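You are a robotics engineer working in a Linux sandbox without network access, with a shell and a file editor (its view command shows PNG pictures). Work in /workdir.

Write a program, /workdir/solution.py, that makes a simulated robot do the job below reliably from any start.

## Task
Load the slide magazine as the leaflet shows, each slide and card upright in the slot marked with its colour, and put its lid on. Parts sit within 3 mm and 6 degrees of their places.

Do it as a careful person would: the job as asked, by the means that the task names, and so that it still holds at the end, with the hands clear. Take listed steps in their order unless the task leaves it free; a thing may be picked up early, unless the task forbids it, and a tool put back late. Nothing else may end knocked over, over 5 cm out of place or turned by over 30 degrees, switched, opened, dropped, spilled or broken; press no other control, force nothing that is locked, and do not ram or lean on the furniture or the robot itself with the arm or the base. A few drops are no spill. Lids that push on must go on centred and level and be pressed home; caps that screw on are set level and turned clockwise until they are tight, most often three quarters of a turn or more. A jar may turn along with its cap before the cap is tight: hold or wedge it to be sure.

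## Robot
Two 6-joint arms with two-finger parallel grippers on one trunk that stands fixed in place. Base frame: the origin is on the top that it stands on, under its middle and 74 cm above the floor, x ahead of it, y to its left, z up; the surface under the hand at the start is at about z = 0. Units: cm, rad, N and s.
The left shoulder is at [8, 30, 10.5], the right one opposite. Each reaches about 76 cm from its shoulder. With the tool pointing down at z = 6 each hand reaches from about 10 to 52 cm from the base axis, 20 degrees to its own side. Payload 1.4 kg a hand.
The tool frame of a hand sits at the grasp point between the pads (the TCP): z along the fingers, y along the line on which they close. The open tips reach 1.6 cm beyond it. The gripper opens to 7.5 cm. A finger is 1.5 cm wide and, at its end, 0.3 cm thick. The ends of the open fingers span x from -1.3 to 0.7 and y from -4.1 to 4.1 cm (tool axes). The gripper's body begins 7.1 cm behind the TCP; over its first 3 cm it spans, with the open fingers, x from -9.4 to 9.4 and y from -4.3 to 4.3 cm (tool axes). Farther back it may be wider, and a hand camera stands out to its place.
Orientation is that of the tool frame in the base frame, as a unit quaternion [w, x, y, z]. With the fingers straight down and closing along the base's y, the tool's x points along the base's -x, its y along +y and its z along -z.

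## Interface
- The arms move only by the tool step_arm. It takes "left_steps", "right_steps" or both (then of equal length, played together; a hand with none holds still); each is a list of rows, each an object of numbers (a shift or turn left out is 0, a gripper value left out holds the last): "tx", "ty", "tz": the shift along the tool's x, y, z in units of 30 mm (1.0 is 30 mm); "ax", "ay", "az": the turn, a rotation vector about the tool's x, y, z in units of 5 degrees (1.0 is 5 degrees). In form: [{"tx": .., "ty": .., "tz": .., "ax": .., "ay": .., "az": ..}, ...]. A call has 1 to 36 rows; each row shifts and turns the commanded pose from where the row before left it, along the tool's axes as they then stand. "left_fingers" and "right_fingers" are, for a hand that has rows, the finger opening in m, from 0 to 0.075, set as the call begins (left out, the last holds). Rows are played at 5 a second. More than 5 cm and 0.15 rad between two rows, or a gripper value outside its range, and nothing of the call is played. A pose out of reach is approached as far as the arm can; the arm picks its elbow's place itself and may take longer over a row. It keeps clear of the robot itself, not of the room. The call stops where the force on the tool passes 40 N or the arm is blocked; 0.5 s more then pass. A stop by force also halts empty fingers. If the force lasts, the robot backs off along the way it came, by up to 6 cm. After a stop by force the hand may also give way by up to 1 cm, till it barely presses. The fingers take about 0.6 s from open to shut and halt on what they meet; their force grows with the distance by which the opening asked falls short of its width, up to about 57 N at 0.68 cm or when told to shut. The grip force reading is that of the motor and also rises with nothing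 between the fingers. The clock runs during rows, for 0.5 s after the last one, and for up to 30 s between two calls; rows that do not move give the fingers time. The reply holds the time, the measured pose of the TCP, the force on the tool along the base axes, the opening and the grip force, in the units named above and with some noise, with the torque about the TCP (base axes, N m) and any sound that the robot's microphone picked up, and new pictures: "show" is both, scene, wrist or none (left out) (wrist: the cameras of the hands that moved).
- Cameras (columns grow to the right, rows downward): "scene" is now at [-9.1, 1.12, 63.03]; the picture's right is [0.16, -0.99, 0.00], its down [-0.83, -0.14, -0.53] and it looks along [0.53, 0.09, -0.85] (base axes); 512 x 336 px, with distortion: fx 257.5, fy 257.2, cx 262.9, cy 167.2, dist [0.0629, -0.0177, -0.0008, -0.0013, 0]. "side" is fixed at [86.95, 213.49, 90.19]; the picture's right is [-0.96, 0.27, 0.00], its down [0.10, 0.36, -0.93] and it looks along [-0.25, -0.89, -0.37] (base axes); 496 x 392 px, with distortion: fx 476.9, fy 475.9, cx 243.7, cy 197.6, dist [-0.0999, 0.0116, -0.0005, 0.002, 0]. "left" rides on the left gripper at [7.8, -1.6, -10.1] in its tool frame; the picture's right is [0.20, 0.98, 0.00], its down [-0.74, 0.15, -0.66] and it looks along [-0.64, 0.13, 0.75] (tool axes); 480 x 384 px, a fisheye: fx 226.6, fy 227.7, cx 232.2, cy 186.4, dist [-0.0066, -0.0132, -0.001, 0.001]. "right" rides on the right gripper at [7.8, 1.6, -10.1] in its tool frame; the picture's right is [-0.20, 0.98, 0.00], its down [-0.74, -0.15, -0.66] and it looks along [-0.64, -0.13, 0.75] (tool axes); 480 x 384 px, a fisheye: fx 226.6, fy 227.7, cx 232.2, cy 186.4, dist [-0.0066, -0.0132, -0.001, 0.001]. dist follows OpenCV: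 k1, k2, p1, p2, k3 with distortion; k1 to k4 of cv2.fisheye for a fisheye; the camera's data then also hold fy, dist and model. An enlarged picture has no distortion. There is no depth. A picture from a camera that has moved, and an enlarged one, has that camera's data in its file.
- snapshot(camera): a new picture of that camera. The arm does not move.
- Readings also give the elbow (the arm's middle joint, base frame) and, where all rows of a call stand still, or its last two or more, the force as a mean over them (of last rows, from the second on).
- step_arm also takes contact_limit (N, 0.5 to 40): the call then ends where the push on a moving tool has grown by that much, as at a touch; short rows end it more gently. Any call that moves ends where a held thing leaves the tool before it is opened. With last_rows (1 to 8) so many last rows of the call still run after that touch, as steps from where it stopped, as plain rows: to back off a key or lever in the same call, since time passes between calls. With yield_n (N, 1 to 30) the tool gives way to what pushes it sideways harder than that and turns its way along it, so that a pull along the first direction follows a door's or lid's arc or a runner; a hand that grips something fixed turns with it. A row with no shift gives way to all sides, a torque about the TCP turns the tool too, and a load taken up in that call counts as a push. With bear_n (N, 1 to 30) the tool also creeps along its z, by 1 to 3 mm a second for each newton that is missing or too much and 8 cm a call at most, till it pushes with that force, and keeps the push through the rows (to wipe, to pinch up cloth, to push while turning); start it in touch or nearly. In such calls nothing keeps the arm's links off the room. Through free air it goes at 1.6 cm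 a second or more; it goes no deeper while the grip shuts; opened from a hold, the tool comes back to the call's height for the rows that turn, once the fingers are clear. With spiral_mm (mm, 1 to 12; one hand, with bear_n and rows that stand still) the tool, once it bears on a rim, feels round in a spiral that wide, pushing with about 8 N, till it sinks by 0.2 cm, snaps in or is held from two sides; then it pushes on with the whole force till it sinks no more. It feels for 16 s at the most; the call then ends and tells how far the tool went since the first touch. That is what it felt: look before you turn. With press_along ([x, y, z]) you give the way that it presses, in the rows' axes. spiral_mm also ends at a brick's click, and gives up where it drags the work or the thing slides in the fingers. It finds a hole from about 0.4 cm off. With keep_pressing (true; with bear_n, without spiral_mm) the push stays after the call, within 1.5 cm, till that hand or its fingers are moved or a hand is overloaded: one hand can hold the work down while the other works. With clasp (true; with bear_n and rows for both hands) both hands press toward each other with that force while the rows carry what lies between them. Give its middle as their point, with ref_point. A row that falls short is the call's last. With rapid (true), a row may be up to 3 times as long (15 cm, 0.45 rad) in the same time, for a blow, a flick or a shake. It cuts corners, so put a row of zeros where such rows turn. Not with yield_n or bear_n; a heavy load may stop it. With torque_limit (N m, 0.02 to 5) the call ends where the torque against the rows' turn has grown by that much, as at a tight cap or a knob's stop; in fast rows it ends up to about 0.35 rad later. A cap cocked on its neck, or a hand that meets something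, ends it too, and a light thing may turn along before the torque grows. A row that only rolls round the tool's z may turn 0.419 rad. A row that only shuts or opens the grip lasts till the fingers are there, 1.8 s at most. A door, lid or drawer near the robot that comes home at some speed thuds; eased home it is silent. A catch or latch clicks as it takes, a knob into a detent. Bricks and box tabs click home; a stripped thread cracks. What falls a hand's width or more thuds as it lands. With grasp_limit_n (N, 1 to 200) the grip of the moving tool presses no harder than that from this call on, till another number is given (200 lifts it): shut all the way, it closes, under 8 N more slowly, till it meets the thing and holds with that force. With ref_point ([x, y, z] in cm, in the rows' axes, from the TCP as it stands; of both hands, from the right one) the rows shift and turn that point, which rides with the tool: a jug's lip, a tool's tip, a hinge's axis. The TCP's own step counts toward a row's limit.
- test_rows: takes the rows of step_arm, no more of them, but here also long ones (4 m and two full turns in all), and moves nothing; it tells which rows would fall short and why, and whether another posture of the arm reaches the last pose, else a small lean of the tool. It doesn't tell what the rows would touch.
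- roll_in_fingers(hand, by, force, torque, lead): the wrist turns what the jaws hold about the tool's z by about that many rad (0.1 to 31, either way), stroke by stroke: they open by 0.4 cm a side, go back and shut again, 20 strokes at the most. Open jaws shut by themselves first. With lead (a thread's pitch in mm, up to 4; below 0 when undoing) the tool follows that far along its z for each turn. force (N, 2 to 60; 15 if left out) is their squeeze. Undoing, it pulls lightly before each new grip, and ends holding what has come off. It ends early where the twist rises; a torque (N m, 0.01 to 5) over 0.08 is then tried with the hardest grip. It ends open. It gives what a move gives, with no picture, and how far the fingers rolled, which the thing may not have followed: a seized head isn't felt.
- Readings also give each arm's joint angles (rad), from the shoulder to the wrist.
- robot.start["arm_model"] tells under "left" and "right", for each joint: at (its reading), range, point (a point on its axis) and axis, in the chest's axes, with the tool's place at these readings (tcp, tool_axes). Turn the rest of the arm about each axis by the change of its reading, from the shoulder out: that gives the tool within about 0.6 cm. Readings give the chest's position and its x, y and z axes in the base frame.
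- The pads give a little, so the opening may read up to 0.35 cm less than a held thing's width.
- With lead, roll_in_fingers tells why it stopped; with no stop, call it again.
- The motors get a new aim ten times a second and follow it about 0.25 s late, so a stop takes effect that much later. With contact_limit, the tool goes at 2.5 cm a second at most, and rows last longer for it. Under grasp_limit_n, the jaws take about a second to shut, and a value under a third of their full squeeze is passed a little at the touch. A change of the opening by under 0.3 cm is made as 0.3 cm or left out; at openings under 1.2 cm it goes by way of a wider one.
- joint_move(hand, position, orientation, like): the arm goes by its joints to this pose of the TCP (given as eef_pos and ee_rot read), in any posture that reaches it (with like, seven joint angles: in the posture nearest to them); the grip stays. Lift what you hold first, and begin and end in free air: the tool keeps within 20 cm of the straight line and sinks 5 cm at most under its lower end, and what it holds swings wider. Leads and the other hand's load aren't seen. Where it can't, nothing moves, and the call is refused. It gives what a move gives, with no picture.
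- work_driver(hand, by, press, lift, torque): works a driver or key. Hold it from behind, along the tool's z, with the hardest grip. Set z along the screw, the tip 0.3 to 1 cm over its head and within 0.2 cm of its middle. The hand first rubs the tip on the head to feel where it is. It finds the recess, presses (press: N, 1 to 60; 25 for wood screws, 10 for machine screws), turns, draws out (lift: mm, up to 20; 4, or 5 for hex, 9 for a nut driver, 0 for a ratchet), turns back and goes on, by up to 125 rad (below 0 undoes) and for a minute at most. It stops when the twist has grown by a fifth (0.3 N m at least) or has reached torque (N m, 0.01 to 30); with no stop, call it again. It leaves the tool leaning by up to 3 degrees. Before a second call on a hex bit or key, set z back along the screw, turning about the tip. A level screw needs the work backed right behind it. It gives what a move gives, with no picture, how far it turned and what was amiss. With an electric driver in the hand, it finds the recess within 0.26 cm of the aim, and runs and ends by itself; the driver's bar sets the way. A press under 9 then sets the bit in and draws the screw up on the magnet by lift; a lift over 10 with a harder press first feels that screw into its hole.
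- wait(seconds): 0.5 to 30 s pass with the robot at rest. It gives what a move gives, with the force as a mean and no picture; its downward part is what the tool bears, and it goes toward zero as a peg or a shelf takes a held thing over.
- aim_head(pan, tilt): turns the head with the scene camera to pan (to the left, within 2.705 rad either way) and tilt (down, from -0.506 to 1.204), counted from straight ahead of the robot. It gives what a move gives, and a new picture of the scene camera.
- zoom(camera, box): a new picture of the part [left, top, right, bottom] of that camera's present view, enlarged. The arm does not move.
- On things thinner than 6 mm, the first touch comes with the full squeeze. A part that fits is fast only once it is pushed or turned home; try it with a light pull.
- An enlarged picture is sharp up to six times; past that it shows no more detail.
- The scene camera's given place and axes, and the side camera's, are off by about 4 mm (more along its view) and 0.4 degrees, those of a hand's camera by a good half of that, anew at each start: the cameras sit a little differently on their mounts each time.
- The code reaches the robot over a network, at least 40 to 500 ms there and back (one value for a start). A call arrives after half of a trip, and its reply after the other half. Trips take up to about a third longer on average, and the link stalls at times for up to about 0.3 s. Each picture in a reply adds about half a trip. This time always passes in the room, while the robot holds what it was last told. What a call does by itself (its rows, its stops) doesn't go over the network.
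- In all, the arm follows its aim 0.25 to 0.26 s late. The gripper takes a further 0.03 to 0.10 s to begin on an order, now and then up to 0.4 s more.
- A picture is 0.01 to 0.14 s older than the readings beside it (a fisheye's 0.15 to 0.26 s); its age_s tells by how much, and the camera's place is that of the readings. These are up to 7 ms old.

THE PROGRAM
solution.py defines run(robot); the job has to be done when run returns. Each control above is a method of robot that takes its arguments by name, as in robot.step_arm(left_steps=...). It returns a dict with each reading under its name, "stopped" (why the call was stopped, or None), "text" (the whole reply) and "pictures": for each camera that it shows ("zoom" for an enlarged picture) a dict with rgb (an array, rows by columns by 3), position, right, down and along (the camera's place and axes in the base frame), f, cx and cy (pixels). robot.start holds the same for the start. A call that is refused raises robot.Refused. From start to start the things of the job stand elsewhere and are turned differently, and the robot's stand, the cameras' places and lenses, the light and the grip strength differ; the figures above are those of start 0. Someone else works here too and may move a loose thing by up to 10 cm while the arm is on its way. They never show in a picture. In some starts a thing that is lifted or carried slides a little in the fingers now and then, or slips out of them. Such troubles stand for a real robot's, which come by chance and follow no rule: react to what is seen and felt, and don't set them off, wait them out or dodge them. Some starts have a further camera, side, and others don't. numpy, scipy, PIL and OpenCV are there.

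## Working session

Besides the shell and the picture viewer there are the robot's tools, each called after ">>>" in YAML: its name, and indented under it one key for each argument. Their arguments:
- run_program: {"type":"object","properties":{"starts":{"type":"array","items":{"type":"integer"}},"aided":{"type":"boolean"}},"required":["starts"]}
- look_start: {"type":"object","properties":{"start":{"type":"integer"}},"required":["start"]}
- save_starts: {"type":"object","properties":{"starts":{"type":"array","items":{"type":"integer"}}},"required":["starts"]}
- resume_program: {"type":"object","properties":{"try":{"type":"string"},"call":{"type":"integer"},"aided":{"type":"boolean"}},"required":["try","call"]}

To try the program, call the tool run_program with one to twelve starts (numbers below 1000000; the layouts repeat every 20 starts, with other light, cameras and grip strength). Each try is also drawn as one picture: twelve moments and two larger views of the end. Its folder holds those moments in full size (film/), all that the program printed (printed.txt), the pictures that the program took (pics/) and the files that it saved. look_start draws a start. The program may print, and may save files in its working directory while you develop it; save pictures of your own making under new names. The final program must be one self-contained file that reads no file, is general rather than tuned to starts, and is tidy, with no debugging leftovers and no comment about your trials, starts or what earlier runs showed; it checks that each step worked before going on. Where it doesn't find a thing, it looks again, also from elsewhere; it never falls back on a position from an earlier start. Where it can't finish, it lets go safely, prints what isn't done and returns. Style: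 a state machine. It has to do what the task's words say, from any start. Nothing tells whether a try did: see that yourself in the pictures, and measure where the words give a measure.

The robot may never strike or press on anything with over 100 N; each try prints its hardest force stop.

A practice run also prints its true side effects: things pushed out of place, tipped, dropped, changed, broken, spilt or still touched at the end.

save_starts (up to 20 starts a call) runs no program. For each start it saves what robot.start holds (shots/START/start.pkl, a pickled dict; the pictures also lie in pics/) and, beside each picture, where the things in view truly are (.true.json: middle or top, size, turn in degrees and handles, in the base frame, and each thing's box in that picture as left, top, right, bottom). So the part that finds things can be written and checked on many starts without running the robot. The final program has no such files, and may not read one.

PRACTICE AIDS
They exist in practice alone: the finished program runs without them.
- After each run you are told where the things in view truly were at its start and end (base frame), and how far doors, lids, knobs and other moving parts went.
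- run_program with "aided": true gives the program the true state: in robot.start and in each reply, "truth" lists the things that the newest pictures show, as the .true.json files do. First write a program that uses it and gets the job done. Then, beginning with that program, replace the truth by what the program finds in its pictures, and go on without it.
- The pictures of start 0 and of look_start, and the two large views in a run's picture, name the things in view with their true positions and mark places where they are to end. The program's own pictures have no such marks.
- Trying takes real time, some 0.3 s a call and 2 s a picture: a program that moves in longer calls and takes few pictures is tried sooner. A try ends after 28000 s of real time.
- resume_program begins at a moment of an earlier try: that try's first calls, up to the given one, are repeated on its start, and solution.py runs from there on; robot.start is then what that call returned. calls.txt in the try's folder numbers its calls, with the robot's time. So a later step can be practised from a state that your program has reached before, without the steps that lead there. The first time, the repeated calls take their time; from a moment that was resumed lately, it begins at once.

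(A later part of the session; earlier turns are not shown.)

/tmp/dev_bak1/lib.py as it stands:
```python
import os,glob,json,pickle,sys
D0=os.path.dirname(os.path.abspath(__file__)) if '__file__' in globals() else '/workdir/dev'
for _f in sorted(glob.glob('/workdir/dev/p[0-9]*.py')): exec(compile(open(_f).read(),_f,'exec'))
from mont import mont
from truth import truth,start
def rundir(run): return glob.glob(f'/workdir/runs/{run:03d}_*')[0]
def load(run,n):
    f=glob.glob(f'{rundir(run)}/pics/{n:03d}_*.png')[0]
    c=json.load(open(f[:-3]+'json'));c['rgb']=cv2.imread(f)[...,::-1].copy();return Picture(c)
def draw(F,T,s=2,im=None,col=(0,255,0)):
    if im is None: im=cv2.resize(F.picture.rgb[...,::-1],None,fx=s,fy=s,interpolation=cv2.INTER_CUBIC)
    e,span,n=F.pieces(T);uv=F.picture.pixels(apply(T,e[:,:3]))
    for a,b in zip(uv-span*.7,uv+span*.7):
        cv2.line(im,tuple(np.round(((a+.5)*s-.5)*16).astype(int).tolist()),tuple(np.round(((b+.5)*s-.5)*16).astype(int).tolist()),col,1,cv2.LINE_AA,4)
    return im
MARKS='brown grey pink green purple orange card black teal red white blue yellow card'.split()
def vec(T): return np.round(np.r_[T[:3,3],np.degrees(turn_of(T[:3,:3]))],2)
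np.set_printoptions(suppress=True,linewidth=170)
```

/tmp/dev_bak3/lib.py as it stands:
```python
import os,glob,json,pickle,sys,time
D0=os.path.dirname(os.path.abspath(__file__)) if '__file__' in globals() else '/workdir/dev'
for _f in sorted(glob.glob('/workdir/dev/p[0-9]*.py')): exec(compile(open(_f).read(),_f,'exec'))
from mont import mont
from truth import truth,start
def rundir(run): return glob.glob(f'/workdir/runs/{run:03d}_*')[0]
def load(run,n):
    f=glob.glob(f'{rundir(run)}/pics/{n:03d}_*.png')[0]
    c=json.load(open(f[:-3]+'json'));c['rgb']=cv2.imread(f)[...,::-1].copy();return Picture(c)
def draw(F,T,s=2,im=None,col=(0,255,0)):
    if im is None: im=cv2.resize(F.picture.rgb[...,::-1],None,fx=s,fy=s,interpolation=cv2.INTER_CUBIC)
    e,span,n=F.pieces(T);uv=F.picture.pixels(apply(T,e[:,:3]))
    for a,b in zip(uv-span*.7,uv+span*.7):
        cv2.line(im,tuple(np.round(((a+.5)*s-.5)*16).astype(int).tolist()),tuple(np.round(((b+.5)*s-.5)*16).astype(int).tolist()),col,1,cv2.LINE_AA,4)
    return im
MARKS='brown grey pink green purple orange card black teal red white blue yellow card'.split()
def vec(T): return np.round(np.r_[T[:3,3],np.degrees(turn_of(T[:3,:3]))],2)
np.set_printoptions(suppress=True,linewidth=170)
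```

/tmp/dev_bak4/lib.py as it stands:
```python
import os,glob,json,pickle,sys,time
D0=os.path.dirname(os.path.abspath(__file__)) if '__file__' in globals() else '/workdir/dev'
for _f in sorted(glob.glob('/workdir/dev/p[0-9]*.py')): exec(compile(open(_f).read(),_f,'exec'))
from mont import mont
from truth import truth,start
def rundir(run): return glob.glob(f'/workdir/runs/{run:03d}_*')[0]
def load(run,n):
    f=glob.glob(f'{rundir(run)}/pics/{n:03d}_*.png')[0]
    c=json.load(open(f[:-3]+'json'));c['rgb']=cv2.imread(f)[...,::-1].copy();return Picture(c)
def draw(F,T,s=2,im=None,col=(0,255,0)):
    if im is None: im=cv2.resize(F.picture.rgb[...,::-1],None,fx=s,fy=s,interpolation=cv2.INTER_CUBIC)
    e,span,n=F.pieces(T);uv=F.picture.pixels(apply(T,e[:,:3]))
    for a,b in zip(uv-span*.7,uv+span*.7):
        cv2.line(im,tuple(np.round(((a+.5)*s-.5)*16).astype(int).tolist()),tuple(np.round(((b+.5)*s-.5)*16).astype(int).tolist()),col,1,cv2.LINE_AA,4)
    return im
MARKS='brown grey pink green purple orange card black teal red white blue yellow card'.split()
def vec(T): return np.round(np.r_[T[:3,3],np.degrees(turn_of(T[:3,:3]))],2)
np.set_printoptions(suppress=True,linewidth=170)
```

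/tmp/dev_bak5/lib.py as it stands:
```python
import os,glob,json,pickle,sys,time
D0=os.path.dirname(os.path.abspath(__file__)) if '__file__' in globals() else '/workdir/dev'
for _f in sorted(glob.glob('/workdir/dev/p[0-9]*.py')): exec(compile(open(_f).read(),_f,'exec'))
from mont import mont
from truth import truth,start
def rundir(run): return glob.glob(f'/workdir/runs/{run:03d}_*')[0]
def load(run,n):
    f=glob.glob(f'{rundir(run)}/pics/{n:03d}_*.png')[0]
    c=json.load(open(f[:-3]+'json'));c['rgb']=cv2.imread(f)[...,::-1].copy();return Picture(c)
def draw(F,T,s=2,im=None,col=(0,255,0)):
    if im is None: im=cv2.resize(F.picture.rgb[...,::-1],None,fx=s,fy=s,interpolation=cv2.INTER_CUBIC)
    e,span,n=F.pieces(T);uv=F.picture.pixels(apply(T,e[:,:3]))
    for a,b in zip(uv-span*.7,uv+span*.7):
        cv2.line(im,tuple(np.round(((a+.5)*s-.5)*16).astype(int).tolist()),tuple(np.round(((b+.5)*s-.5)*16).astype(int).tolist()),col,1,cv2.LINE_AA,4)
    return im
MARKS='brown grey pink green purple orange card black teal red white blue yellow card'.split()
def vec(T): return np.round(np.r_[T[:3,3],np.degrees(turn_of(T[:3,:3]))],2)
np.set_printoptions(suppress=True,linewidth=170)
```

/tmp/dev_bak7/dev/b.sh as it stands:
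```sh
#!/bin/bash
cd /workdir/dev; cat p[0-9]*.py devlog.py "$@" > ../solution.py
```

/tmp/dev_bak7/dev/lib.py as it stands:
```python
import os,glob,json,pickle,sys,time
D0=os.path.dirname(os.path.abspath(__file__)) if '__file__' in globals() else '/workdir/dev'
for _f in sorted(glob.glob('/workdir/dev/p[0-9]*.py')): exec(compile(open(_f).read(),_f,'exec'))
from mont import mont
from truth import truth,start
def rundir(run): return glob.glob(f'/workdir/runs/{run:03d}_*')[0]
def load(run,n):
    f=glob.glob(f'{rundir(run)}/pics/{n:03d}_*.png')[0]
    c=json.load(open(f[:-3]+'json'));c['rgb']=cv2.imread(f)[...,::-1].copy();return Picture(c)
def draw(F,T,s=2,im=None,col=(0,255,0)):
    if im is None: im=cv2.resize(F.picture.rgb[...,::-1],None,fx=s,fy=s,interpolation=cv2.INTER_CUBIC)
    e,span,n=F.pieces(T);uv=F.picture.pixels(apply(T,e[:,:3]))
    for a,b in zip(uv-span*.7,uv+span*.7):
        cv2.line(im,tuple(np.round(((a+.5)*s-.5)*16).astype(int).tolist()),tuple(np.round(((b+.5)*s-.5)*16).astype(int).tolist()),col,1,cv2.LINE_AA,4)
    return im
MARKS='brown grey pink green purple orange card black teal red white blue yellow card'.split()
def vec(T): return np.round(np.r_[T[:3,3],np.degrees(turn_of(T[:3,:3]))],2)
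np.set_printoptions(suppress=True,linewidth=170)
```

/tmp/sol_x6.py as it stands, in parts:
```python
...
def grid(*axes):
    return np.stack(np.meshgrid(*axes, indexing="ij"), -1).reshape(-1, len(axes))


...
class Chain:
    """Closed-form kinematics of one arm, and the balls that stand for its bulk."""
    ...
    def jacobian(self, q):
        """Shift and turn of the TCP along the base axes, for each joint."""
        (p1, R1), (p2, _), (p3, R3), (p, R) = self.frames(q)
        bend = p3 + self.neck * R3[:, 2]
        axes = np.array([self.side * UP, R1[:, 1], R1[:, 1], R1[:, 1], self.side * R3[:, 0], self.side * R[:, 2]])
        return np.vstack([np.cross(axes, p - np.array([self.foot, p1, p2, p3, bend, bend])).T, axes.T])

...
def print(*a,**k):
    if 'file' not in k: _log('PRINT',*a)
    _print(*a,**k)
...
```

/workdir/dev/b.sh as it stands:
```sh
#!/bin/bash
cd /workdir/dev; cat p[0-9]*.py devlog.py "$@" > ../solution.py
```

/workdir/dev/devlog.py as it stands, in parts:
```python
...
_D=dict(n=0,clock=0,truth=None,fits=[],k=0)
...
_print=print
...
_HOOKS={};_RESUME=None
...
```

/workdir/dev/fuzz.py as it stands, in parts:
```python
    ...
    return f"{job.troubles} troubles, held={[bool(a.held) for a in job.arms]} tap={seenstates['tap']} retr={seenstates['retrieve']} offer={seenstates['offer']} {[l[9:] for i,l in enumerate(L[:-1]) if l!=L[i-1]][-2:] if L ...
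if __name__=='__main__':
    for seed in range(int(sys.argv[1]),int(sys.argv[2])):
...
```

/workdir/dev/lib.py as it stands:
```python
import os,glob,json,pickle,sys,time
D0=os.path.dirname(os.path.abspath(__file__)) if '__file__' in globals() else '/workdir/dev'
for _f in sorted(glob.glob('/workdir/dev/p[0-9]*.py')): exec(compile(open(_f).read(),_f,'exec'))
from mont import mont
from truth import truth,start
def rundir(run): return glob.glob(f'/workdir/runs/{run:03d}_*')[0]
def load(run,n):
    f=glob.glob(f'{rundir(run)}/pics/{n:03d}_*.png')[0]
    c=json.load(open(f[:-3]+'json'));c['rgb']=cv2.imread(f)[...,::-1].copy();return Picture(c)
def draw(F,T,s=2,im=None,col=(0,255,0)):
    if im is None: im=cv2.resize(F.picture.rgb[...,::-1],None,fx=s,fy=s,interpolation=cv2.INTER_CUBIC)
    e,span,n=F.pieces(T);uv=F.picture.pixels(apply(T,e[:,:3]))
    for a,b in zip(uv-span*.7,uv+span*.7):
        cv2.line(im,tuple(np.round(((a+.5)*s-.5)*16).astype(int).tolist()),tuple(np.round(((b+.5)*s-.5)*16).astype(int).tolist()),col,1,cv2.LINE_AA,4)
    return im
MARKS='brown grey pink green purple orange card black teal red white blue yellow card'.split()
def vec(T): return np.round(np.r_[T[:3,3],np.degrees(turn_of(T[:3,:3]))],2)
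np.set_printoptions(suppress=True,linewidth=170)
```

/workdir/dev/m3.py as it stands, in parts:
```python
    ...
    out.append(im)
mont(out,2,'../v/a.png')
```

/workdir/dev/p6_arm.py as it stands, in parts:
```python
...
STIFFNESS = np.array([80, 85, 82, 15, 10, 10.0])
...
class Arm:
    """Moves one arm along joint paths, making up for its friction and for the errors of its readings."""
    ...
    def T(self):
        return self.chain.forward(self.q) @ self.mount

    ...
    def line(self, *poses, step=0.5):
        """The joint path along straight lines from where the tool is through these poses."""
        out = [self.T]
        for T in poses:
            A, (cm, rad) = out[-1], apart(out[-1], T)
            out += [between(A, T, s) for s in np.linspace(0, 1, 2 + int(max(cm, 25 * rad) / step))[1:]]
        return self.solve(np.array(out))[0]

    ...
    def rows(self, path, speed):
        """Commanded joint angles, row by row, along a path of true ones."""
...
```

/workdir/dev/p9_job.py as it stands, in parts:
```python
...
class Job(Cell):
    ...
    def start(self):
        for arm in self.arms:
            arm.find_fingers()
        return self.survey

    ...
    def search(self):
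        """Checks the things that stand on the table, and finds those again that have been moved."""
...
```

View /workdir/runs/038_start5213/film.png

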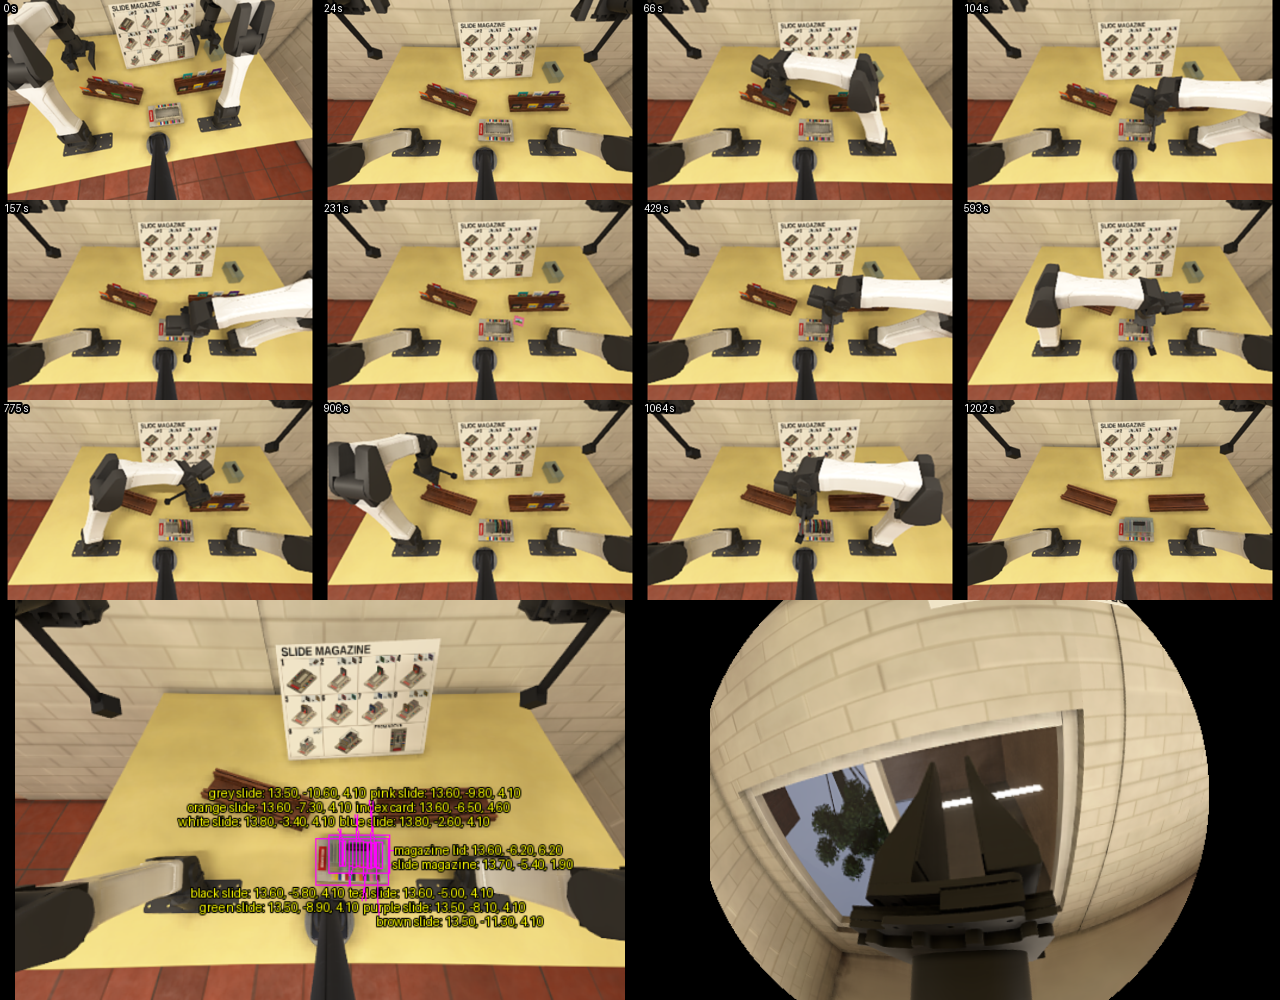

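View /workdir/v/a.png

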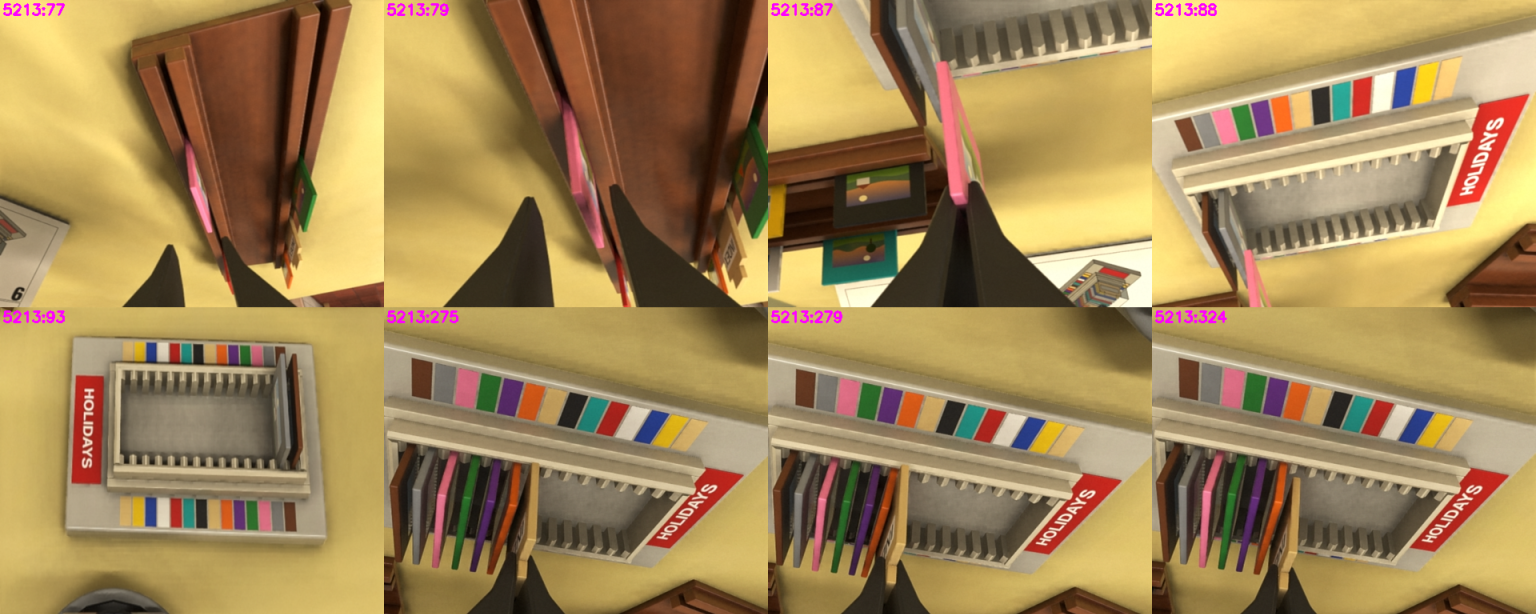

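```bash
cd /workdir/dev; awk -F'[][ ]' '$2>=26 && $2<=90' ../runs/038_start5213/log.txt | grep -E "nudge|dip|ALIGN|INSERT|GRASP|creep|route" | sed 's/  */ /g; s/\[ /[/g' | cut -c1-230;echo; awk -F'[][ ]' '$2>=252 && $2<=330' ../runs/038_start5213/log.txt | grep -E "nudge|dip|ALIGN|GRASP|creep" | sed 's/  */ /g; s/\[ /[/g' | cut -c1-230 | sed -n '1,22p;44,60p'
```

```text
[26 54s] route 0.0s len 1.95/1.95 floor [3.9 0.3] 0.3 things 2.6
[28 60s] route 0.0s len 0.05/0.05 floor [0.5 0.3] 0.3 things 2.5
[32 72s] GRASP right brown op=2.41
[35 80s] route 0.0s len 1.82/1.82 floor [0.3 0.2] 0.2 things 3.8
[38 85s] ALIGN right brown op=0.22 off=[-0.09 -1.12 6.58 0.15 -0.01 -0.05]
[42 96s] nudge [-0.11 0.08 0.04 -0.07 0.36 0.13] -> [0.04 -0.05 0.01 -0.26 0.28 0.42] [-7 -1 2 -1 1 -12] lag [-4 -14 15 -15 -6 -9] [-5 -6 5 -6 -7 -3] [-0.7, 1.8, 1.3]
[42 96s] INSERT right brown op=0.22 off=[-0.09 -0.07 2.51 -1.29 0.15 0.41]
[43 98s] dip 0.69 [-0.09 -0.13 2.51 -1.29 0.15 0.41] -> [0.06 0.11 1.78 0.75 -0.73 0.41] [-2 38 2 -2 -5 -1] lag [-5 -6 5 -6 -7 -3] [-1 14 2 -5 -1 -2] [-13 14] [0.4, -0.8, 1.5]
[44 100s] nudge [-0.06 -0.1 0.5 -0.72 0.76 0.41] -> [0.03 -0.01 -0.03 -0.12 0.4 0.23] [0 -8 26 -30 3 3] lag [-1 14 2 -5 -1 -2] [-1 -17 16 -15 -4 -5] [0.1, 1.9, 1.5]
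[45 103s] nudge [0.03 -0.01 0.25 -0.12 0.4 0.23] -> [-0.06 0.01 0.01 -0.47 0.7 -0.37] [1 11 2 -2 -2 12] lag [-1 -17 16 -15 -4 -5] [-2 13 5 -5 -1 12] [-0.2, -0.5, 1.0]
[49 108s] route 0.0s len 0.16/0.16 floor [1.5 1.6] 1.5 things 2.3
[52 110s] route 0.0s len 2.11/2.11 floor [1.5 1.7] 1.5 things 1.9
[56 123s] GRASP right grey op=2.43
[59 132s] route 0.4s len 2.89/2.55 floor [0.7 0.2] 0.2 things 1.4
[62 140s] ALIGN right grey op=0.23 off=[-0.03 -1.33 6.32 0.55 -0.26 0.12]
[66 149s] nudge [0.04 0.21 0.03 0.28 -0.18 0. ] -> [-0.03 0.06 -0.03 -0.15 -0.01 0.51] [-3 -1 3 0 -6 -10] lag [6 -14 14 -9 14 6] [-12 -6 4 -7 -16 -18] [-1.5, 0.9, 0.7]
[66 149s] INSERT right grey op=0.23 off=[0.04 -0.17 2.43 -1.39 -0.13 0.51]
[67 151s] dip 0.62 [0.05 -0.23 2.43 -1.39 -0.13 0.51] -> [-0.03 -0.04 1.78 0.7 0.15 0.54] [-1 39 0 -3 2 -2] lag [-12 -6 4 -7 -16 -18] [-2 10 4 -4 -7 -4] [-14 15] [-0.2, 0.2, 0.4]
[68 153s] nudge [0.03 0.04 0.5 -0.71 -0.12 0.54] -> [-0.03 -0.06 -0.06 -1.84 -0.18 -0.3 ] [2 31 1 1 -1 21] lag [-2 10 4 -4 -7 -4] [-4 7 3 -5 -4 9] [0.5, -0.7, 0.9]
[72 159s] route 0.0s len 0.13/0.13 floor [1.8 0.5] 0.5 things 0.5
[74 160s] creep [0.02 0.13 0.04]
[75 160s] route 0.4s len 2.51/2.34 floor [1.4 1.6] 1.4 things 1.4
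[79 174s] GRASP right pink op=2.36
[80 179s] nudge [-0.08 -1.03 0.25 -0.19 -0.21 -0.03] -> [-0.17 -1. 0.08 0.34 0.62 0.09] [-5 -1 8 -8 -19 1] lag [10 53 -34 -5 -9 0] [7 50 -73 2 -16 12] [-1.7, -3.0, -1.7]
[81 181s] nudge [-0.17 -1. 0.08 0.34 0.62 0.09] -> [-0.02 -1.04 0.1 -0.07 -0.14 -0.18] [3 0 -2 0 19 1] lag [7 50 -73 2 -16 12] [15 45 -64 2 12 21] [-0.2, -1.2, 0.3]
[82 184s] nudge [-0.02 -1.04 0.1 -0.07 -0.14 -0.18] -> [-0.25 -0.89 0.07 -0.08 -0.03 -0.59] [6 2 -1 0 4 13] lag [15 45 -64 2 12 21] [19 44 -63 2 2 15] [0.8, -0.8, -1.1]
[85 189s] route 1.2s len 2.21/2.11 floor [0.2 0.2] 0.2 things 1.2
[88 195s] ALIGN right pink op=0.22 off=[-0.26 -0.13 6.51 1.07 0.28 -0.27]

[256 624s] GRASP left card op=2.41
[257 628s] nudge [-0.48 -0.15 -0.29 -0.42 0.62 -0.13] -> [-0.14 -0.14 -0.16 -0.23 -0.54 -0.37] [2 -8 2 -13 9 -2] lag [-18 23 -8 -8 25 -15] [-7 -14 -9 -10 23 -5] [1.5, -0.9, -0.2]
[258 629s] nudge [-0.14 -0.14 -0.16 -0.23 -0.54 -0.37] -> [0.06 -0.07 0.09 0.17 -1.66 0.31] [4 -11 1 -2 13 16] lag [-7 -14 -9 -10 23 -5] [-9 -8 -10 -3 19 -3] [1.8, 0.5, 0.1]
[264 639s] ALIGN left card op=0.25 off=[0.43 -1.24 6.43 -0.12 -0.37 -0.14]
[268 648s] nudge [-0.17 -0.28 0.1 -0.21 -0.2 -0.25] -> [-0.25 0.06 0.09 0.42 -0.02 -0.25] [-3 0 1 11 -1 0] lag [-10 11 21 -13 21 -2] [-12 9 4 8 10 -2] [0.0, 0.8, 0.1]
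[269 649s] nudge [-0.25 0.06 0.09 0.42 -0.02 -0.25] -> [-0.27 -0.03 0.1 0.22 -0.39 0.51] [5 0 0 0 7 18] lag [-12 9 4 8 10 -2] [-9 9 4 5 21 1] [1.8, 0.5, 0.1]
[270 650s] nudge [-0.27 -0.03 0.1 0.22 -0.39 0.51] -> [-0.25 -0.04 0.09 0.15 -0.38 0.91] [-1 0 0 0 0 7] lag [-9 9 4 5 21 1] [-16 9 3 5 8 -5] [0.0, -0.5, 1.3]
[271 652s] nudge [-0.25 -0.04 0.09 0.15 -0.38 0.91] -> [-0.15 0.01 0.09 0.21 -0.38 0.96] [-3 0 0 0 0 -2] lag [-16 9 3 5 8 -5] [-19 9 3 4 8 -18] [-0.4, 1.3, 0.4]
[272 653s] nudge [-0.15 0.01 0.09 0.21 -0.38 0.96] -> [-0.3 -0.02 0.1 0.2 -0.36 0.74] [4 0 0 0 0 0] lag [-19 9 3 4 8 -18] [-8 9 3 4 23 -8] [-0.5, 1.3, 0.6]
[273 655s] dip 1.08 [0.27 0.16 2.73 0.78 0.59 0.73] -> [0.42 0.15 2.22 0.07 0.45 0.61] [4 15 0 -1 0 2] lag [-8 9 3 4 23 -8] [-9 33 3 5 8 -10] [-10 17] [-0.2, 4.2, 2.4]
[276 659s] ALIGN left card op=0.25 off=[0.41 0.34 4.11 0.53 0.54 0.53]
[280 666s] nudge [-0.85 -0.42 0.21 -0.54 0.49 -0.36] -> [-0.45 -0.16 0.01 0.22 0.52 -1.51] [-13 6 0 0 -1 -32] lag [-17 16 20 -14 1 -9] [-19 18 5 -5 2 -19] [-1.4, 1.1, -0.1]
[281 667s] nudge [-0.45 -0.16 0.01 0.22 0.52 -1.51] -> [-0.38 0.03 0.05 0.48 -0.24 0.02] [6 -1 0 12 17 33] lag [-19 18 5 -5 2 -19] [-11 10 5 5 22 -2] [0.9, 0.4, -1.0]
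[282 668s] nudge [-0.38 0.03 0.05 0.48 -0.24 0.02] -> [-0.31 -0.04 0.03 0.27 -0.24 0.9 ] [-2 1 0 0 0 14] lag [-11 10 5 5 22 -2] [-19 8 5 6 8 0] [0.0, 0.5, 0.2]
[283 670s] nudge [-0.31 -0.04 0.03 0.27 -0.24 0.9 ] -> [-0.16 -0.01 0.03 0.3 -0.24 1.03] [-4 0 0 0 0 -2] lag [-19 8 5 6 8 0] [-23 8 5 5 8 -18] [-0.8, 0.2, 0.4]
[284 671s] nudge [-0.16 -0.01 0.03 0.3 -0.24 1.03] -> [-0.36 -0.03 0.01 0.32 -0.23 0.83] [5 0 0 0 0 2] lag [-23 8 5 5 8 -18] [-10 8 4 5 24 -10] [1.0, 1.7, 0.1]
[285 674s] dip 1.00 [0.33 0.17 2.65 0.67 0.45 0.82] -> [0.46 0.14 2.24 0.03 0.33 0.63] [3 12 0 0 0 0] lag [-10 8 4 5 24 -10] [-8 34 4 5 8 -8] [-10 17] [-0.1, 2.2, 2.3]
[288 677s] ALIGN left card op=0.25 off=[0.41 0.18 3.95 0.21 0.33 0.68]
[292 684s] nudge [-0.77 -0.37 0.13 -0.5 0.52 -0.21] -> [-0.5 -0.12 -0.16 0.41 0.52 -1.33] [-8 9 0 1 0 -28] lag [-16 15 18 -13 1 -12] [-22 13 6 -7 0 -22] [-0.4, 1.7, -0.2]
[293 685s] nudge [-0.5 -0.12 -0.16 0.41 0.52 -1.33] -> [-0.31 -0.09 -0.09 0.33 0.52 -1.29] [-5 -2 0 0 -1 -5] lag [-22 13 6 -7 0 -22] [-17 -13 6 -6 1 -21] [-0.3, -2.8, 0.2]
[294 687s] nudge [-0.31 -0.09 -0.09 0.33 0.52 -1.29] -> [-0.34 -0.02 -0.1 0.45 0.15 -0.21] [5 0 0 7 9 24] lag [-17 -13 6 -6 1 -21] [-10 -6 6 7 23 2] [1.0, 0.4, -0.3]
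[295 688s] nudge [-0.34 -0.02 -0.1 0.45 0.15 -0.21] -> [-0.3 -0.08 -0.08 0.26 -0.38 0.18] [4 -2 2 -2 9 11] lag [-10 -6 6 7 23 2] [-9 -4 4 6 23 -1] [1.1, -1.3, -0.4]
```

```bash
cd /workdir/dev; cp ../solution.py /tmp/sol038.py; cat > ../solution.py <<'EOF'
def run(robot):
    print({k:v for k,v in robot.start.items() if k not in ('pictures','arm_model','truth')})
EOF
sed -n '70,80p' ../runs/038_start5213/calls.txt; python3 - <<'EOF'
import re,glob,numpy as np
for run in ('032','038'):
  for f in sorted(glob.glob(f'/workdir/runs/{run}_*/log.txt')):
    L=[];first=False
    for l in open(f):
        if ' GRASP ' in l or ' ALIGN ' in l: first=True
        m=re.search(r'(nudge|dip).*lag \[(.*?)\]',l)
        if m and first: first=False;L.append([int(x) for x in m[2].split()])
    L=np.array(L);print(f.split('/')[-2],len(L),L.min(0),L.max(0))
EOF
```

```text
70 154.6 s zoom
71 157.3 s step_arm
72 158.8 s step_arm
73 159.7 s step_arm
74 159.9 s zoom
75 161.6 s zoom
76 167.9 s step_arm
77 168.1 s zoom
78 173.9 s step_arm
79 174.1 s zoom
80 179.3 s step_arm
032_start3017 21 [-13 -40 -18 -60 -12 -19] [15 17 32 11 14 12]
032_start3113 28 [-10 -24 -48 -33 -13 -34] [14 59 22  5 19 13]
032_start3200 18 [-10   4   0 -17 -20 -14] [ 7 28 18 -4 20 12]
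032_start3301 24 [-11 -19  -4 -31 -16 -11] [11 30 17  5 19 13]
032_start3403 22 [ -7 -34   3 -26 -11 -12] [ 8 26 34 -7 11 12]
032_start3504 24 [-10 -11   0 -22 -20 -17] [13 33 18 -1 17 16]
032_start3605 25 [-11   6 -20 -31 -19 -21] [ 7 37 18 25 21 10]
032_start3707 28 [-13   6   7 -30 -23 -16] [10 27 25 -9 15 16]
032_start3808 27 [ -9 -30  -9 -32 -14 -14] [ 8 34 20 -4 24 10]
032_start3915 35 [ -7 -25   6 -31 -14 -14] [ 11  27  24 -10  17  12]
032_start4018 26 [ -9 -12   1 -25 -18 -20] [ 7 29 21 -4 16 10]
032_start4117 26 [-13 -37 -25 -23 -18 -24] [12 19 47 14 18 13]
038_start4210 25 [-17 -20  -1 -34 -16 -16] [ 9 31 32  4 19 17]
038_start4312 27 [ -8 -15   2 -37 -15 -14] [ 8 26 19 -8 17 13]
038_start4414 28 [-13 -34  -6 -30 -19 -19] [ 4 29 34 -6 25  9]
038_start4515 29 [-11 -24   1 -28 -14 -13] [ 7 28 26 -9 14 13]
038_start4616 23 [-11 -30  -4 -32 -20 -11] [13 29 19 -1 23 18]
038_start4718 33 [ -8 -22   3 -24 -15 -12] [ 7 32 22 -7 15 11]
038_start4802 28 [-14 -16 -20 -23 -12 -19] [12 21 24 10 11 13]
038_start4906 29 [-10 -37   3 -20 -17 -11] [11 26 22 -5 26 15]
038_start5009 36 [-14 -36  -9 -34 -18 -18] [10 32 23 -1 20 16]
038_start5111 27 [-11 -25 -15 -34 -16 -10] [ 9 37 24  0 18 15]
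038_start5213 31 [-18 -20 -34 -24 -15 -21] [11 53 26 -4 25 20]
038_start5317 25 [-17 -32 -16 -22 -11 -21] [10 25 23  8 19 17]
```

>>> resume_program:
  try: "038_start5213"
  call: 76
  aided: true

```text
start 5213: the program ran to its end; ended at 168 s after 0 calls; force stops 0; side effects: none; picture: runs/039_start5213/film.png
truly, at the start (base frame, cm): slide magazine middle [13.7, -5.4, 1.9], turned 178.0 degrees; index card middle [25.8, -40.4, 3.8], turned -89.0 degrees; yellow slide middle [25.4, -24.4, 3.3], turned -89.0 degrees; blue slide middle [25.6, -32.4, 3.3], turned -89.0 degrees; white slide middle [32.1, -28.3, 4.5], turned -89.0 degrees; red slide middle [37.0, 25.8, 4.5], turned -111.0 degrees; teal slide middle [31.9, -20.3, 4.5], turned -89.0 degrees; black slide middle [25.2, -16.4, 3.3], turned -89.0 degrees; index card middle [29.4, 24.5, 3.8], turned -111.0 degrees; orange slide middle [32.3, 31.9, 3.3], turned -111.0 degrees; purple slide middle [32.3, -36.3, 4.5], turned -89.0 degrees; green slide middle [26.5, 17.0, 3.3], turned -111.0 degrees; pink slide middle [31.2, 10.9, 4.5], turned -111.0 degrees; grey slide middle [34.1, 18.3, 4.5], turned -111.0 degrees; brown slide middle [23.6, 9.5, 3.3], turned -111.0 degrees; magazine lid middle [49.8, -41.4, 3.6], turned -84.0 degrees
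truly, at the end (base frame, cm): slide magazine middle [13.7, -5.4, 1.9], turned 178.0 degrees; index card middle [25.8, -40.4, 3.8], turned -89.0 degrees; yellow slide middle [25.4, -24.4, 3.3], turned -89.0 degrees; blue slide middle [25.6, -32.4, 3.3], turned -89.0 degrees; white slide middle [32.1, -28.3, 4.5], turned -89.0 degrees; red slide middle [37.0, 25.8, 4.5], turned -111.0 degrees; teal slide middle [31.9, -20.3, 4.5], turned -89.0 degrees; black slide middle [25.2, -16.4, 3.3], turned -89.0 degrees; index card middle [29.4, 24.4, 3.8], turned -111.0 degrees; orange slide middle [32.3, 31.9, 3.3], turned -111.0 degrees; purple slide middle [32.3, -36.3, 4.5], turned -89.0 degrees; green slide middle [26.5, 17.0, 3.3], turned -111.0 degrees; pink slide middle [31.2, 10.9, 4.5], turned -111.0 degrees; grey slide middle [13.5, -10.6, 4.1], turned 178.0 degrees; brown slide middle [13.5, -11.3, 4.1], turned 178.0 degrees; magazine lid middle [49.8, -41.4, 3.6], turned -84.0 degrees
{'stopped': None, 'text': "clock: 167.9\nleft_eef_pos: [33.57, 30.29, 45.47]\nleft_ee_rot: [0.635, -0.002, 0.772, 0.003]\nleft_ft_force: [0.3, 0.1, 0.1]\nleft_mean force: [0.14, 0.08, 0.02]\nleft_wrist_torque: [0.01, 0.05, -0.04]\nleft_opening: 7.51\nleft_gripper_force: 0.1\nleft_joint angles: [-0.012, -0.471, 0.0, 1.342, 0.895, 1.567, -0.003]\nleft_elbow: [-4.01, 29.9, 34.01]\nright_eef_pos: [30.23, 11.19, 12.9]\nright_ee_rot: [0.232, -0.529, 0.807, 0.124]\nright_ft_force: [-2.6, -3.5, -1.4]\nright_mean force: [-2.53, -3.78, -2.0]\nright_wrist_torque: [-0.06, 0.06, 0.0]\nright_opening: 2.36\nright_gripper_force: 0.0\nright_joint angles: [1.044, 0.48, 0.0, 1.253, 0.874, 1.557, -0.112]\nright_elbow: [13.09, -17.68, 33.9]\nright joints allow a turn about the tool's z of: [2.269, -1.92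]\nchest position: [-0.01, 0.0, 10.51]\nchest axes: [[1.0, 0.0, 0.0], [0.0, 1.0, 0.0], [0.0, 0.0, 1.0]]\nhead pan, tilt: [0.002, 1.0]", 'clock': 167.9, 'left_eef_pos': [33.57, 30.29, 45.47], 'left_ee_rot': [0.635, -0.002, 0.772, 0.003], 'left_ft_force': [0.3, 0.1, 0.1], 'left_mean force': [0.14, 0.08, 0.02], 'left_wrist_torque': [0.01, 0.05, -0.04], 'left_opening': 7.51, 'left_gripper_force': 0.1, 'left_joint angles': [-0.012, -0.471, 0.0, 1.342, 0.895, 1.567, -0.003], 'left_elbow': [-4.01, 29.9, 34.01], 'right_eef_pos': [30.23, 11.19, 12.9], 'right_ee_rot': [0.232, -0.529, 0.807, 0.124], 'right_ft_force': [-2.6, -3.5, -1.4], 'right_mean force': [-2.53, -3.78, -2.0], 'right_wrist_torque': [-0.06, 0.06, 0.0], 'right_opening': 2.36, 'right_gripper_force': 0.0, 'right_joint angles': [1.044, 0.48, 0.0, 1.253, 0.874, 1.557, -0.112], 'right_elbow': [13.09, -17.68, 33.9], "right joints allow a turn about the tool's z of": [2.269, -1.92], 'chest position': [-0.01, 0.0, 10.51], 'chest axes': [[1.0, 0.0, 0.0], [0.0, 1.0, 0.0], [0.0, 0.0, 1.0]], 'head pan, tilt': [0.002, 1.0]}
```

```bash
cd /workdir/dev; cat >> devlog.py <<'EOF'
_play=Arm.play
def _pl(self,wanted,**o):
    try: return _play(self,wanted,**o)
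    finally:
        r,h=self.reply,self.hand
        with open('wrench.txt','a') as f: _print(_D['n'],int(h=='left'),int(self.in_step),*np.round(np.r_[self.aim,self.read,r.get(h+'_mean force',[np.nan]*3),r[h+'_ft_force'],r[h+'_wrist_torque'],self.way],4),file=f)
Arm.play=_pl
EOF
cat > /tmp/x10.py <<'EOF'
def _stop(j):
    if sum(p.status=='done' for p in j.parts)>=9: return False
_HOOKS.update(choose=_stop)
EOF
./b.sh /tmp/x10.py; python3 mock.py 13 | tail -2; head -3 /tmp/mock/wrench.txt
```

```text
2 1 1 -0.0053 -0.466 1.3319 0.887 1.5835 -0.009 -0.0054 -0.4699 1.3362 0.8831 1.5834 -0.009 nan nan nan 0.0 0.0 0.0 0.0 0.0 0.0 -1.0 -1.0 -1.0 -1.0 1.0 -1.0
4 0 1 -0.0053 -0.466 1.362 0.887 1.5831 -0.0086 -0.0054 -0.4665 1.3625 0.8866 1.5833 -0.0088 nan nan nan 0.0 0.0 0.0 0.0 0.0 0.0 -1.0 -1.0 1.0 -1.0 1.0 -1.0
5 0 1 1.3233 -0.1858 1.9074 1.3779 1.9246 1.3513 1.323 -0.1859 1.9079 1.3776 1.9251 1.3513 nan nan nan 0.0 0.0 0.0 0.0 0.0 0.0 1.0 1.0 1.0 1.0 1.0 1.0
```

>>> run_program:
  starts: [5213,4117]
  aided: true

```text
start 5213: the program ran to its end; ended at 698 s after 312 calls; force stops 0; side effects: none; picture: runs/040_start5213/film.png
truly, at the start (base frame, cm): slide magazine middle [13.7, -5.4, 1.9], turned 178.0 degrees; index card middle [25.8, -40.4, 3.8], turned -89.0 degrees; yellow slide middle [25.4, -24.4, 3.3], turned -89.0 degrees; blue slide middle [25.6, -32.4, 3.3], turned -89.0 degrees; white slide middle [32.1, -28.3, 4.5], turned -89.0 degrees; red slide middle [37.0, 25.8, 4.5], turned -111.0 degrees; teal slide middle [31.9, -20.3, 4.5], turned -89.0 degrees; black slide middle [25.2, -16.4, 3.3], turned -89.0 degrees; index card middle [29.4, 24.5, 3.8], turned -111.0 degrees; orange slide middle [32.3, 31.9,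 3.3], turned -111.0 degrees; purple slide middle [32.3, -36.3, 4.5], turned -89.0 degrees; green slide middle [26.5, 17.0, 3.3], turned -111.0 degrees; pink slide middle [31.2, 10.9, 4.5], turned -111.0 degrees; grey slide middle [34.1, 18.3, 4.5], turned -111.0 degrees; brown slide middle [23.6, 9.5, 3.3], turned -111.0 degrees; magazine lid middle [49.8, -41.4, 3.6], turned -84.0 degrees
truly, at the end (base frame, cm): slide magazine middle [13.7, -5.4, 1.9], turned 178.0 degrees; index card middle [25.8, -40.4, 3.8], turned -88.0 degrees; yellow slide middle [25.4, -24.4, 3.3], turned -88.0 degrees; blue slide middle [25.6, -32.4, 3.3], turned -88.0 degrees; white slide middle [32.1, -28.2, 4.5], turned -88.0 degrees; red slide middle [37.1, 25.8, 4.5], turned -111.0 degrees; teal slide middle [13.7, -4.9, 4.1], turned 178.0 degrees; black slide middle [13.6, -5.8, 4.1], turned -2.0 degrees; index card middle [13.7, -6.5, 4.6], turned 178.0 degrees; orange slide middle [13.7, -7.3, 4.1], turned 178.0 degrees; purple slide middle [13.6, -8.1, 4.1], turned -2.0 degrees; green slide middle [13.5, -9.0, 4.1], turned 178.0 degrees; pink slide middle [13.6, -9.8, 4.1], turned 178.0 degrees; grey slide middle [13.5, -10.5, 4.1], turned 178.0 degrees; brown slide middle [13.4, -11.3, 4.1], turned 178.0 degrees; magazine lid middle [49.8, -41.4, 3.6], turned -84.0 degrees
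Trouble: the right arm is held up
Trouble: the left arm was stopped: stopped in row 8 (left hand): the held thing left the tool; the commanded pose is now the measured one

start 4117: the program ran to its end; ended at 512 s after 266 calls; force stops 0; side effects: none; picture: runs/040_start4117/film.png
truly, at the start (base frame, cm): slide magazine middle [20.0, -20.9, 1.9], turned -138.0 degrees; index card middle [61.3, -46.8, 3.8], turned -16.0 degrees; yellow slide middle [45.9, -42.4, 3.3], turned -16.0 degrees; blue slide middle [53.6, -44.6, 3.3], turned -16.0 degrees; white slide middle [51.6, -37.2, 4.5], turned -16.0 degrees; red slide middle [20.7, 3.5, 4.5], turned -31.0 degrees; teal slide middle [43.9, -35.0, 4.5], turned -16.0 degrees; black slide middle [38.3, -40.2, 3.3], turned -16.0 degrees; index card middle [20.8, -4.2, 3.8], turned -31.0 degrees; orange slide middle [13.9, -0.2, 3.3], turned -31.0 degrees; purple slide middle [59.3, -39.4, 4.5], turned -16.0 degrees; green slide middle [27.7, -8.3, 3.3], turned -31.0 degrees; pink slide middle [34.5, -4.7, 4.5], turned -31.0 degrees; grey slide middle [27.6, -0.6, 4.5], turned -31.0 degrees; brown slide middle [34.6, -12.4, 3.3], turned -31.0 degrees; magazine lid middle [74.1, -30.0, 3.6], turned 86.0 degrees
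truly, at the end (base frame, cm): slide magazine middle [20.0, -20.9, 1.9], turned -138.0 degrees; index card middle [61.3, -46.9, 3.8], turned -16.0 degrees; yellow slide middle [45.9, -42.4, 3.3], turned -16.0 degrees; blue slide middle [53.6, -44.6, 3.3], turned -16.0 degrees; white slide middle [51.6, -37.2, 4.5], turned -16.0 degrees; red slide middle [20.8, 3.6, 4.5], turned -30.0 degrees; teal slide middle [19.6, -20.6, 4.1], turned 42.0 degrees; black slide middle [20.2, -21.2, 4.1], turned 42.0 degrees; index card middle [20.7, -21.8, 4.6], turned 42.0 degrees; orange slide middle [21.3, -22.3, 4.1], turned 42.0 degrees; purple slide middle [21.8, -22.9, 4.1], turned 42.0 degrees; green slide middle [22.3, -23.6, 4.1], turned -138.0 degrees; pink slide middle [22.9, -24.1, 4.1], turned -138.0 degrees; grey slide middle [23.5, -24.7, 4.1], turned -138.0 degrees; brown slide middle [23.9, -25.4, 4.1], turned 42.0 degrees; magazine lid middle [74.1, -30.0, 3.6], turned 86.0 degrees
```

```bash
cd /workdir/dev; cat > wr.py <<'EOF'
from lib import *
import sys
import matplotlib; matplotlib.use('Agg'); import matplotlib.pyplot as plt
def get(d,n):
    A=np.loadtxt(d+'/wrench.txt');S=start(n);C=[Chain(S,h) for h in('right','left')]
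    tau=np.array([ (C[int(a[1])].jacobian(a[9:15])*np.c_[[.01]*3+[1]*3]).T@np.r_[a[15:18],a[21:24]] for a in A])
    return A,A[:,3:9]-A[:,9:15],-tau
if __name__=='__main__':
    fig,ax=plt.subplots(6,2,figsize=(17,11))
    for c,(d,n) in enumerate((('../runs/040_start5213',13),('../runs/040_start4117',17))):
        A,lag,tau=get(d,n)
        for j in range(6):
            for h,col in((0,'r'),(1,'b')):
                m=A[:,1]==h;ax[j,c].plot(A[m,0],1000*(lag[m,j]-tau[m,j]/STIFFNESS[j]),col+'.-');
            ax[j,c].grid();ax[j,c].set_ylim(-60,60)
        print([np.polyfit(tau[:,j],lag[:,j],1)[0]**-1 for j in range(6)])
    plt.tight_layout();plt.savefig('../v/a.png',dpi=80)
EOF
python3 wr.py; grep -n PRINT ../runs/040_start5213/log.txt | cut -c1-120
```

```text
103:[77 172s] PRINT Trouble: the right arm is held up
343:[220 479s] PRINT Trouble: the left arm was stopped: stopped in row 8 (left hand): the held thing left the tool; the Traceback (most recent call last):
  File "/workdir/dev/wr.py", line 3, in <module>
    import matplotlib; matplotlib.use('Agg'); import matplotlib.pyplot as plt
    ^^^^^^^^^^^^^^^^^
ModuleNotFoundError: No module named 'matplotlib'
```

View /workdir/v/a.png

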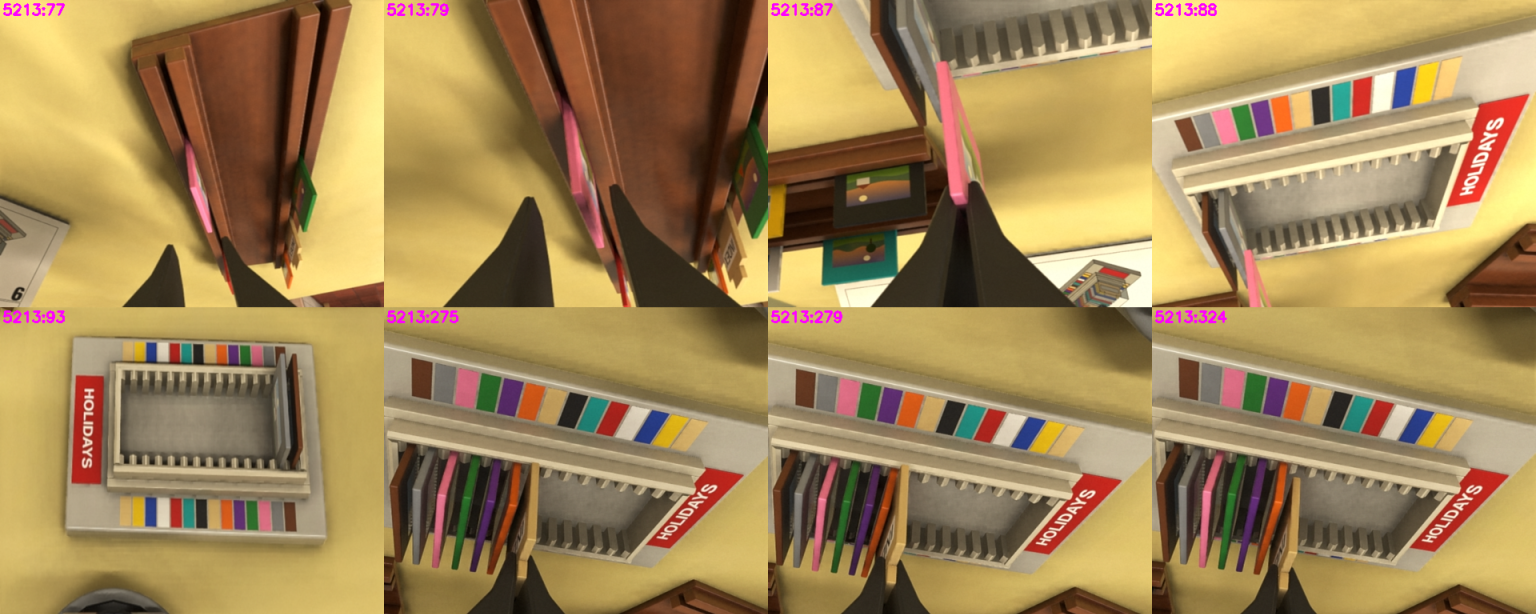

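```bash
cd /workdir/dev; cat > wr.py <<'EOF'
from lib import *
import sys
def get(d,n):
    A=np.loadtxt(d+'/wrench.txt');S=start(n);C=[Chain(S,h) for h in('right','left')]
    tau=np.array([ (C[int(a[1])].jacobian(a[9:15])*np.c_[[.01]*3+[1]*3]).T@np.r_[a[15:18],a[21:24]] for a in A])
    return A,A[:,3:9]-A[:,9:15],-tau
if __name__=='__main__':
    cols=[]
    for a in sys.argv[1:]:
        r,s=a.split(':');A,lag,tau=get(f'../runs/{int(r):03d}_start{s}',int(s)%20);rows=[]
        for j in range(6):
            im=np.full((160,760,3),255,np.uint8);k=750/A[-1,0]
            for v in(-40,-20,0,20,40): cv2.line(im,(0,int(80-1.5*v)),(760,int(80-1.5*v)),(0,0,0) if not v else (210,)*3)
            for n in range(0,int(A[-1,0]),50): cv2.putText(im,str(n),(int(n*k),155),0,.35,(0,0,0))
            for h,col in((0,(0,0,255)),(1,(255,0,0))):
                m=(A[:,1]==h)&np.isfinite(tau[:,0]);P=np.c_[A[m,0]*k,80-1.5*1000*(lag[m,j]-tau[m,j]/STIFFNESS[j])].astype(np.int32)
                for p in P: cv2.circle(im,tuple(map(int,p)),2,col,-1)
            rows.append(im)
        cols.append(np.vstack(rows));m=np.isfinite(tau[:,0])
        print([round(np.polyfit(tau[m,j],lag[m,j],1)[0]**-1,1) for j in range(6)],m.mean())
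    cv2.imwrite('../v/a.png',np.hstack(cols))
EOF
python3 wr.py 40:5213 40:4117
```

```text
[np.float64(56.0), np.float64(-520.4), np.float64(61.7), np.float64(-127.7), np.float64(-94.7), np.float64(16.9)] 0.9875776397515528
[np.float64(30.5), np.float64(402.7), np.float64(66.4), np.float64(-375.4), np.float64(45.7), np.float64(17.1)] 1.0
```

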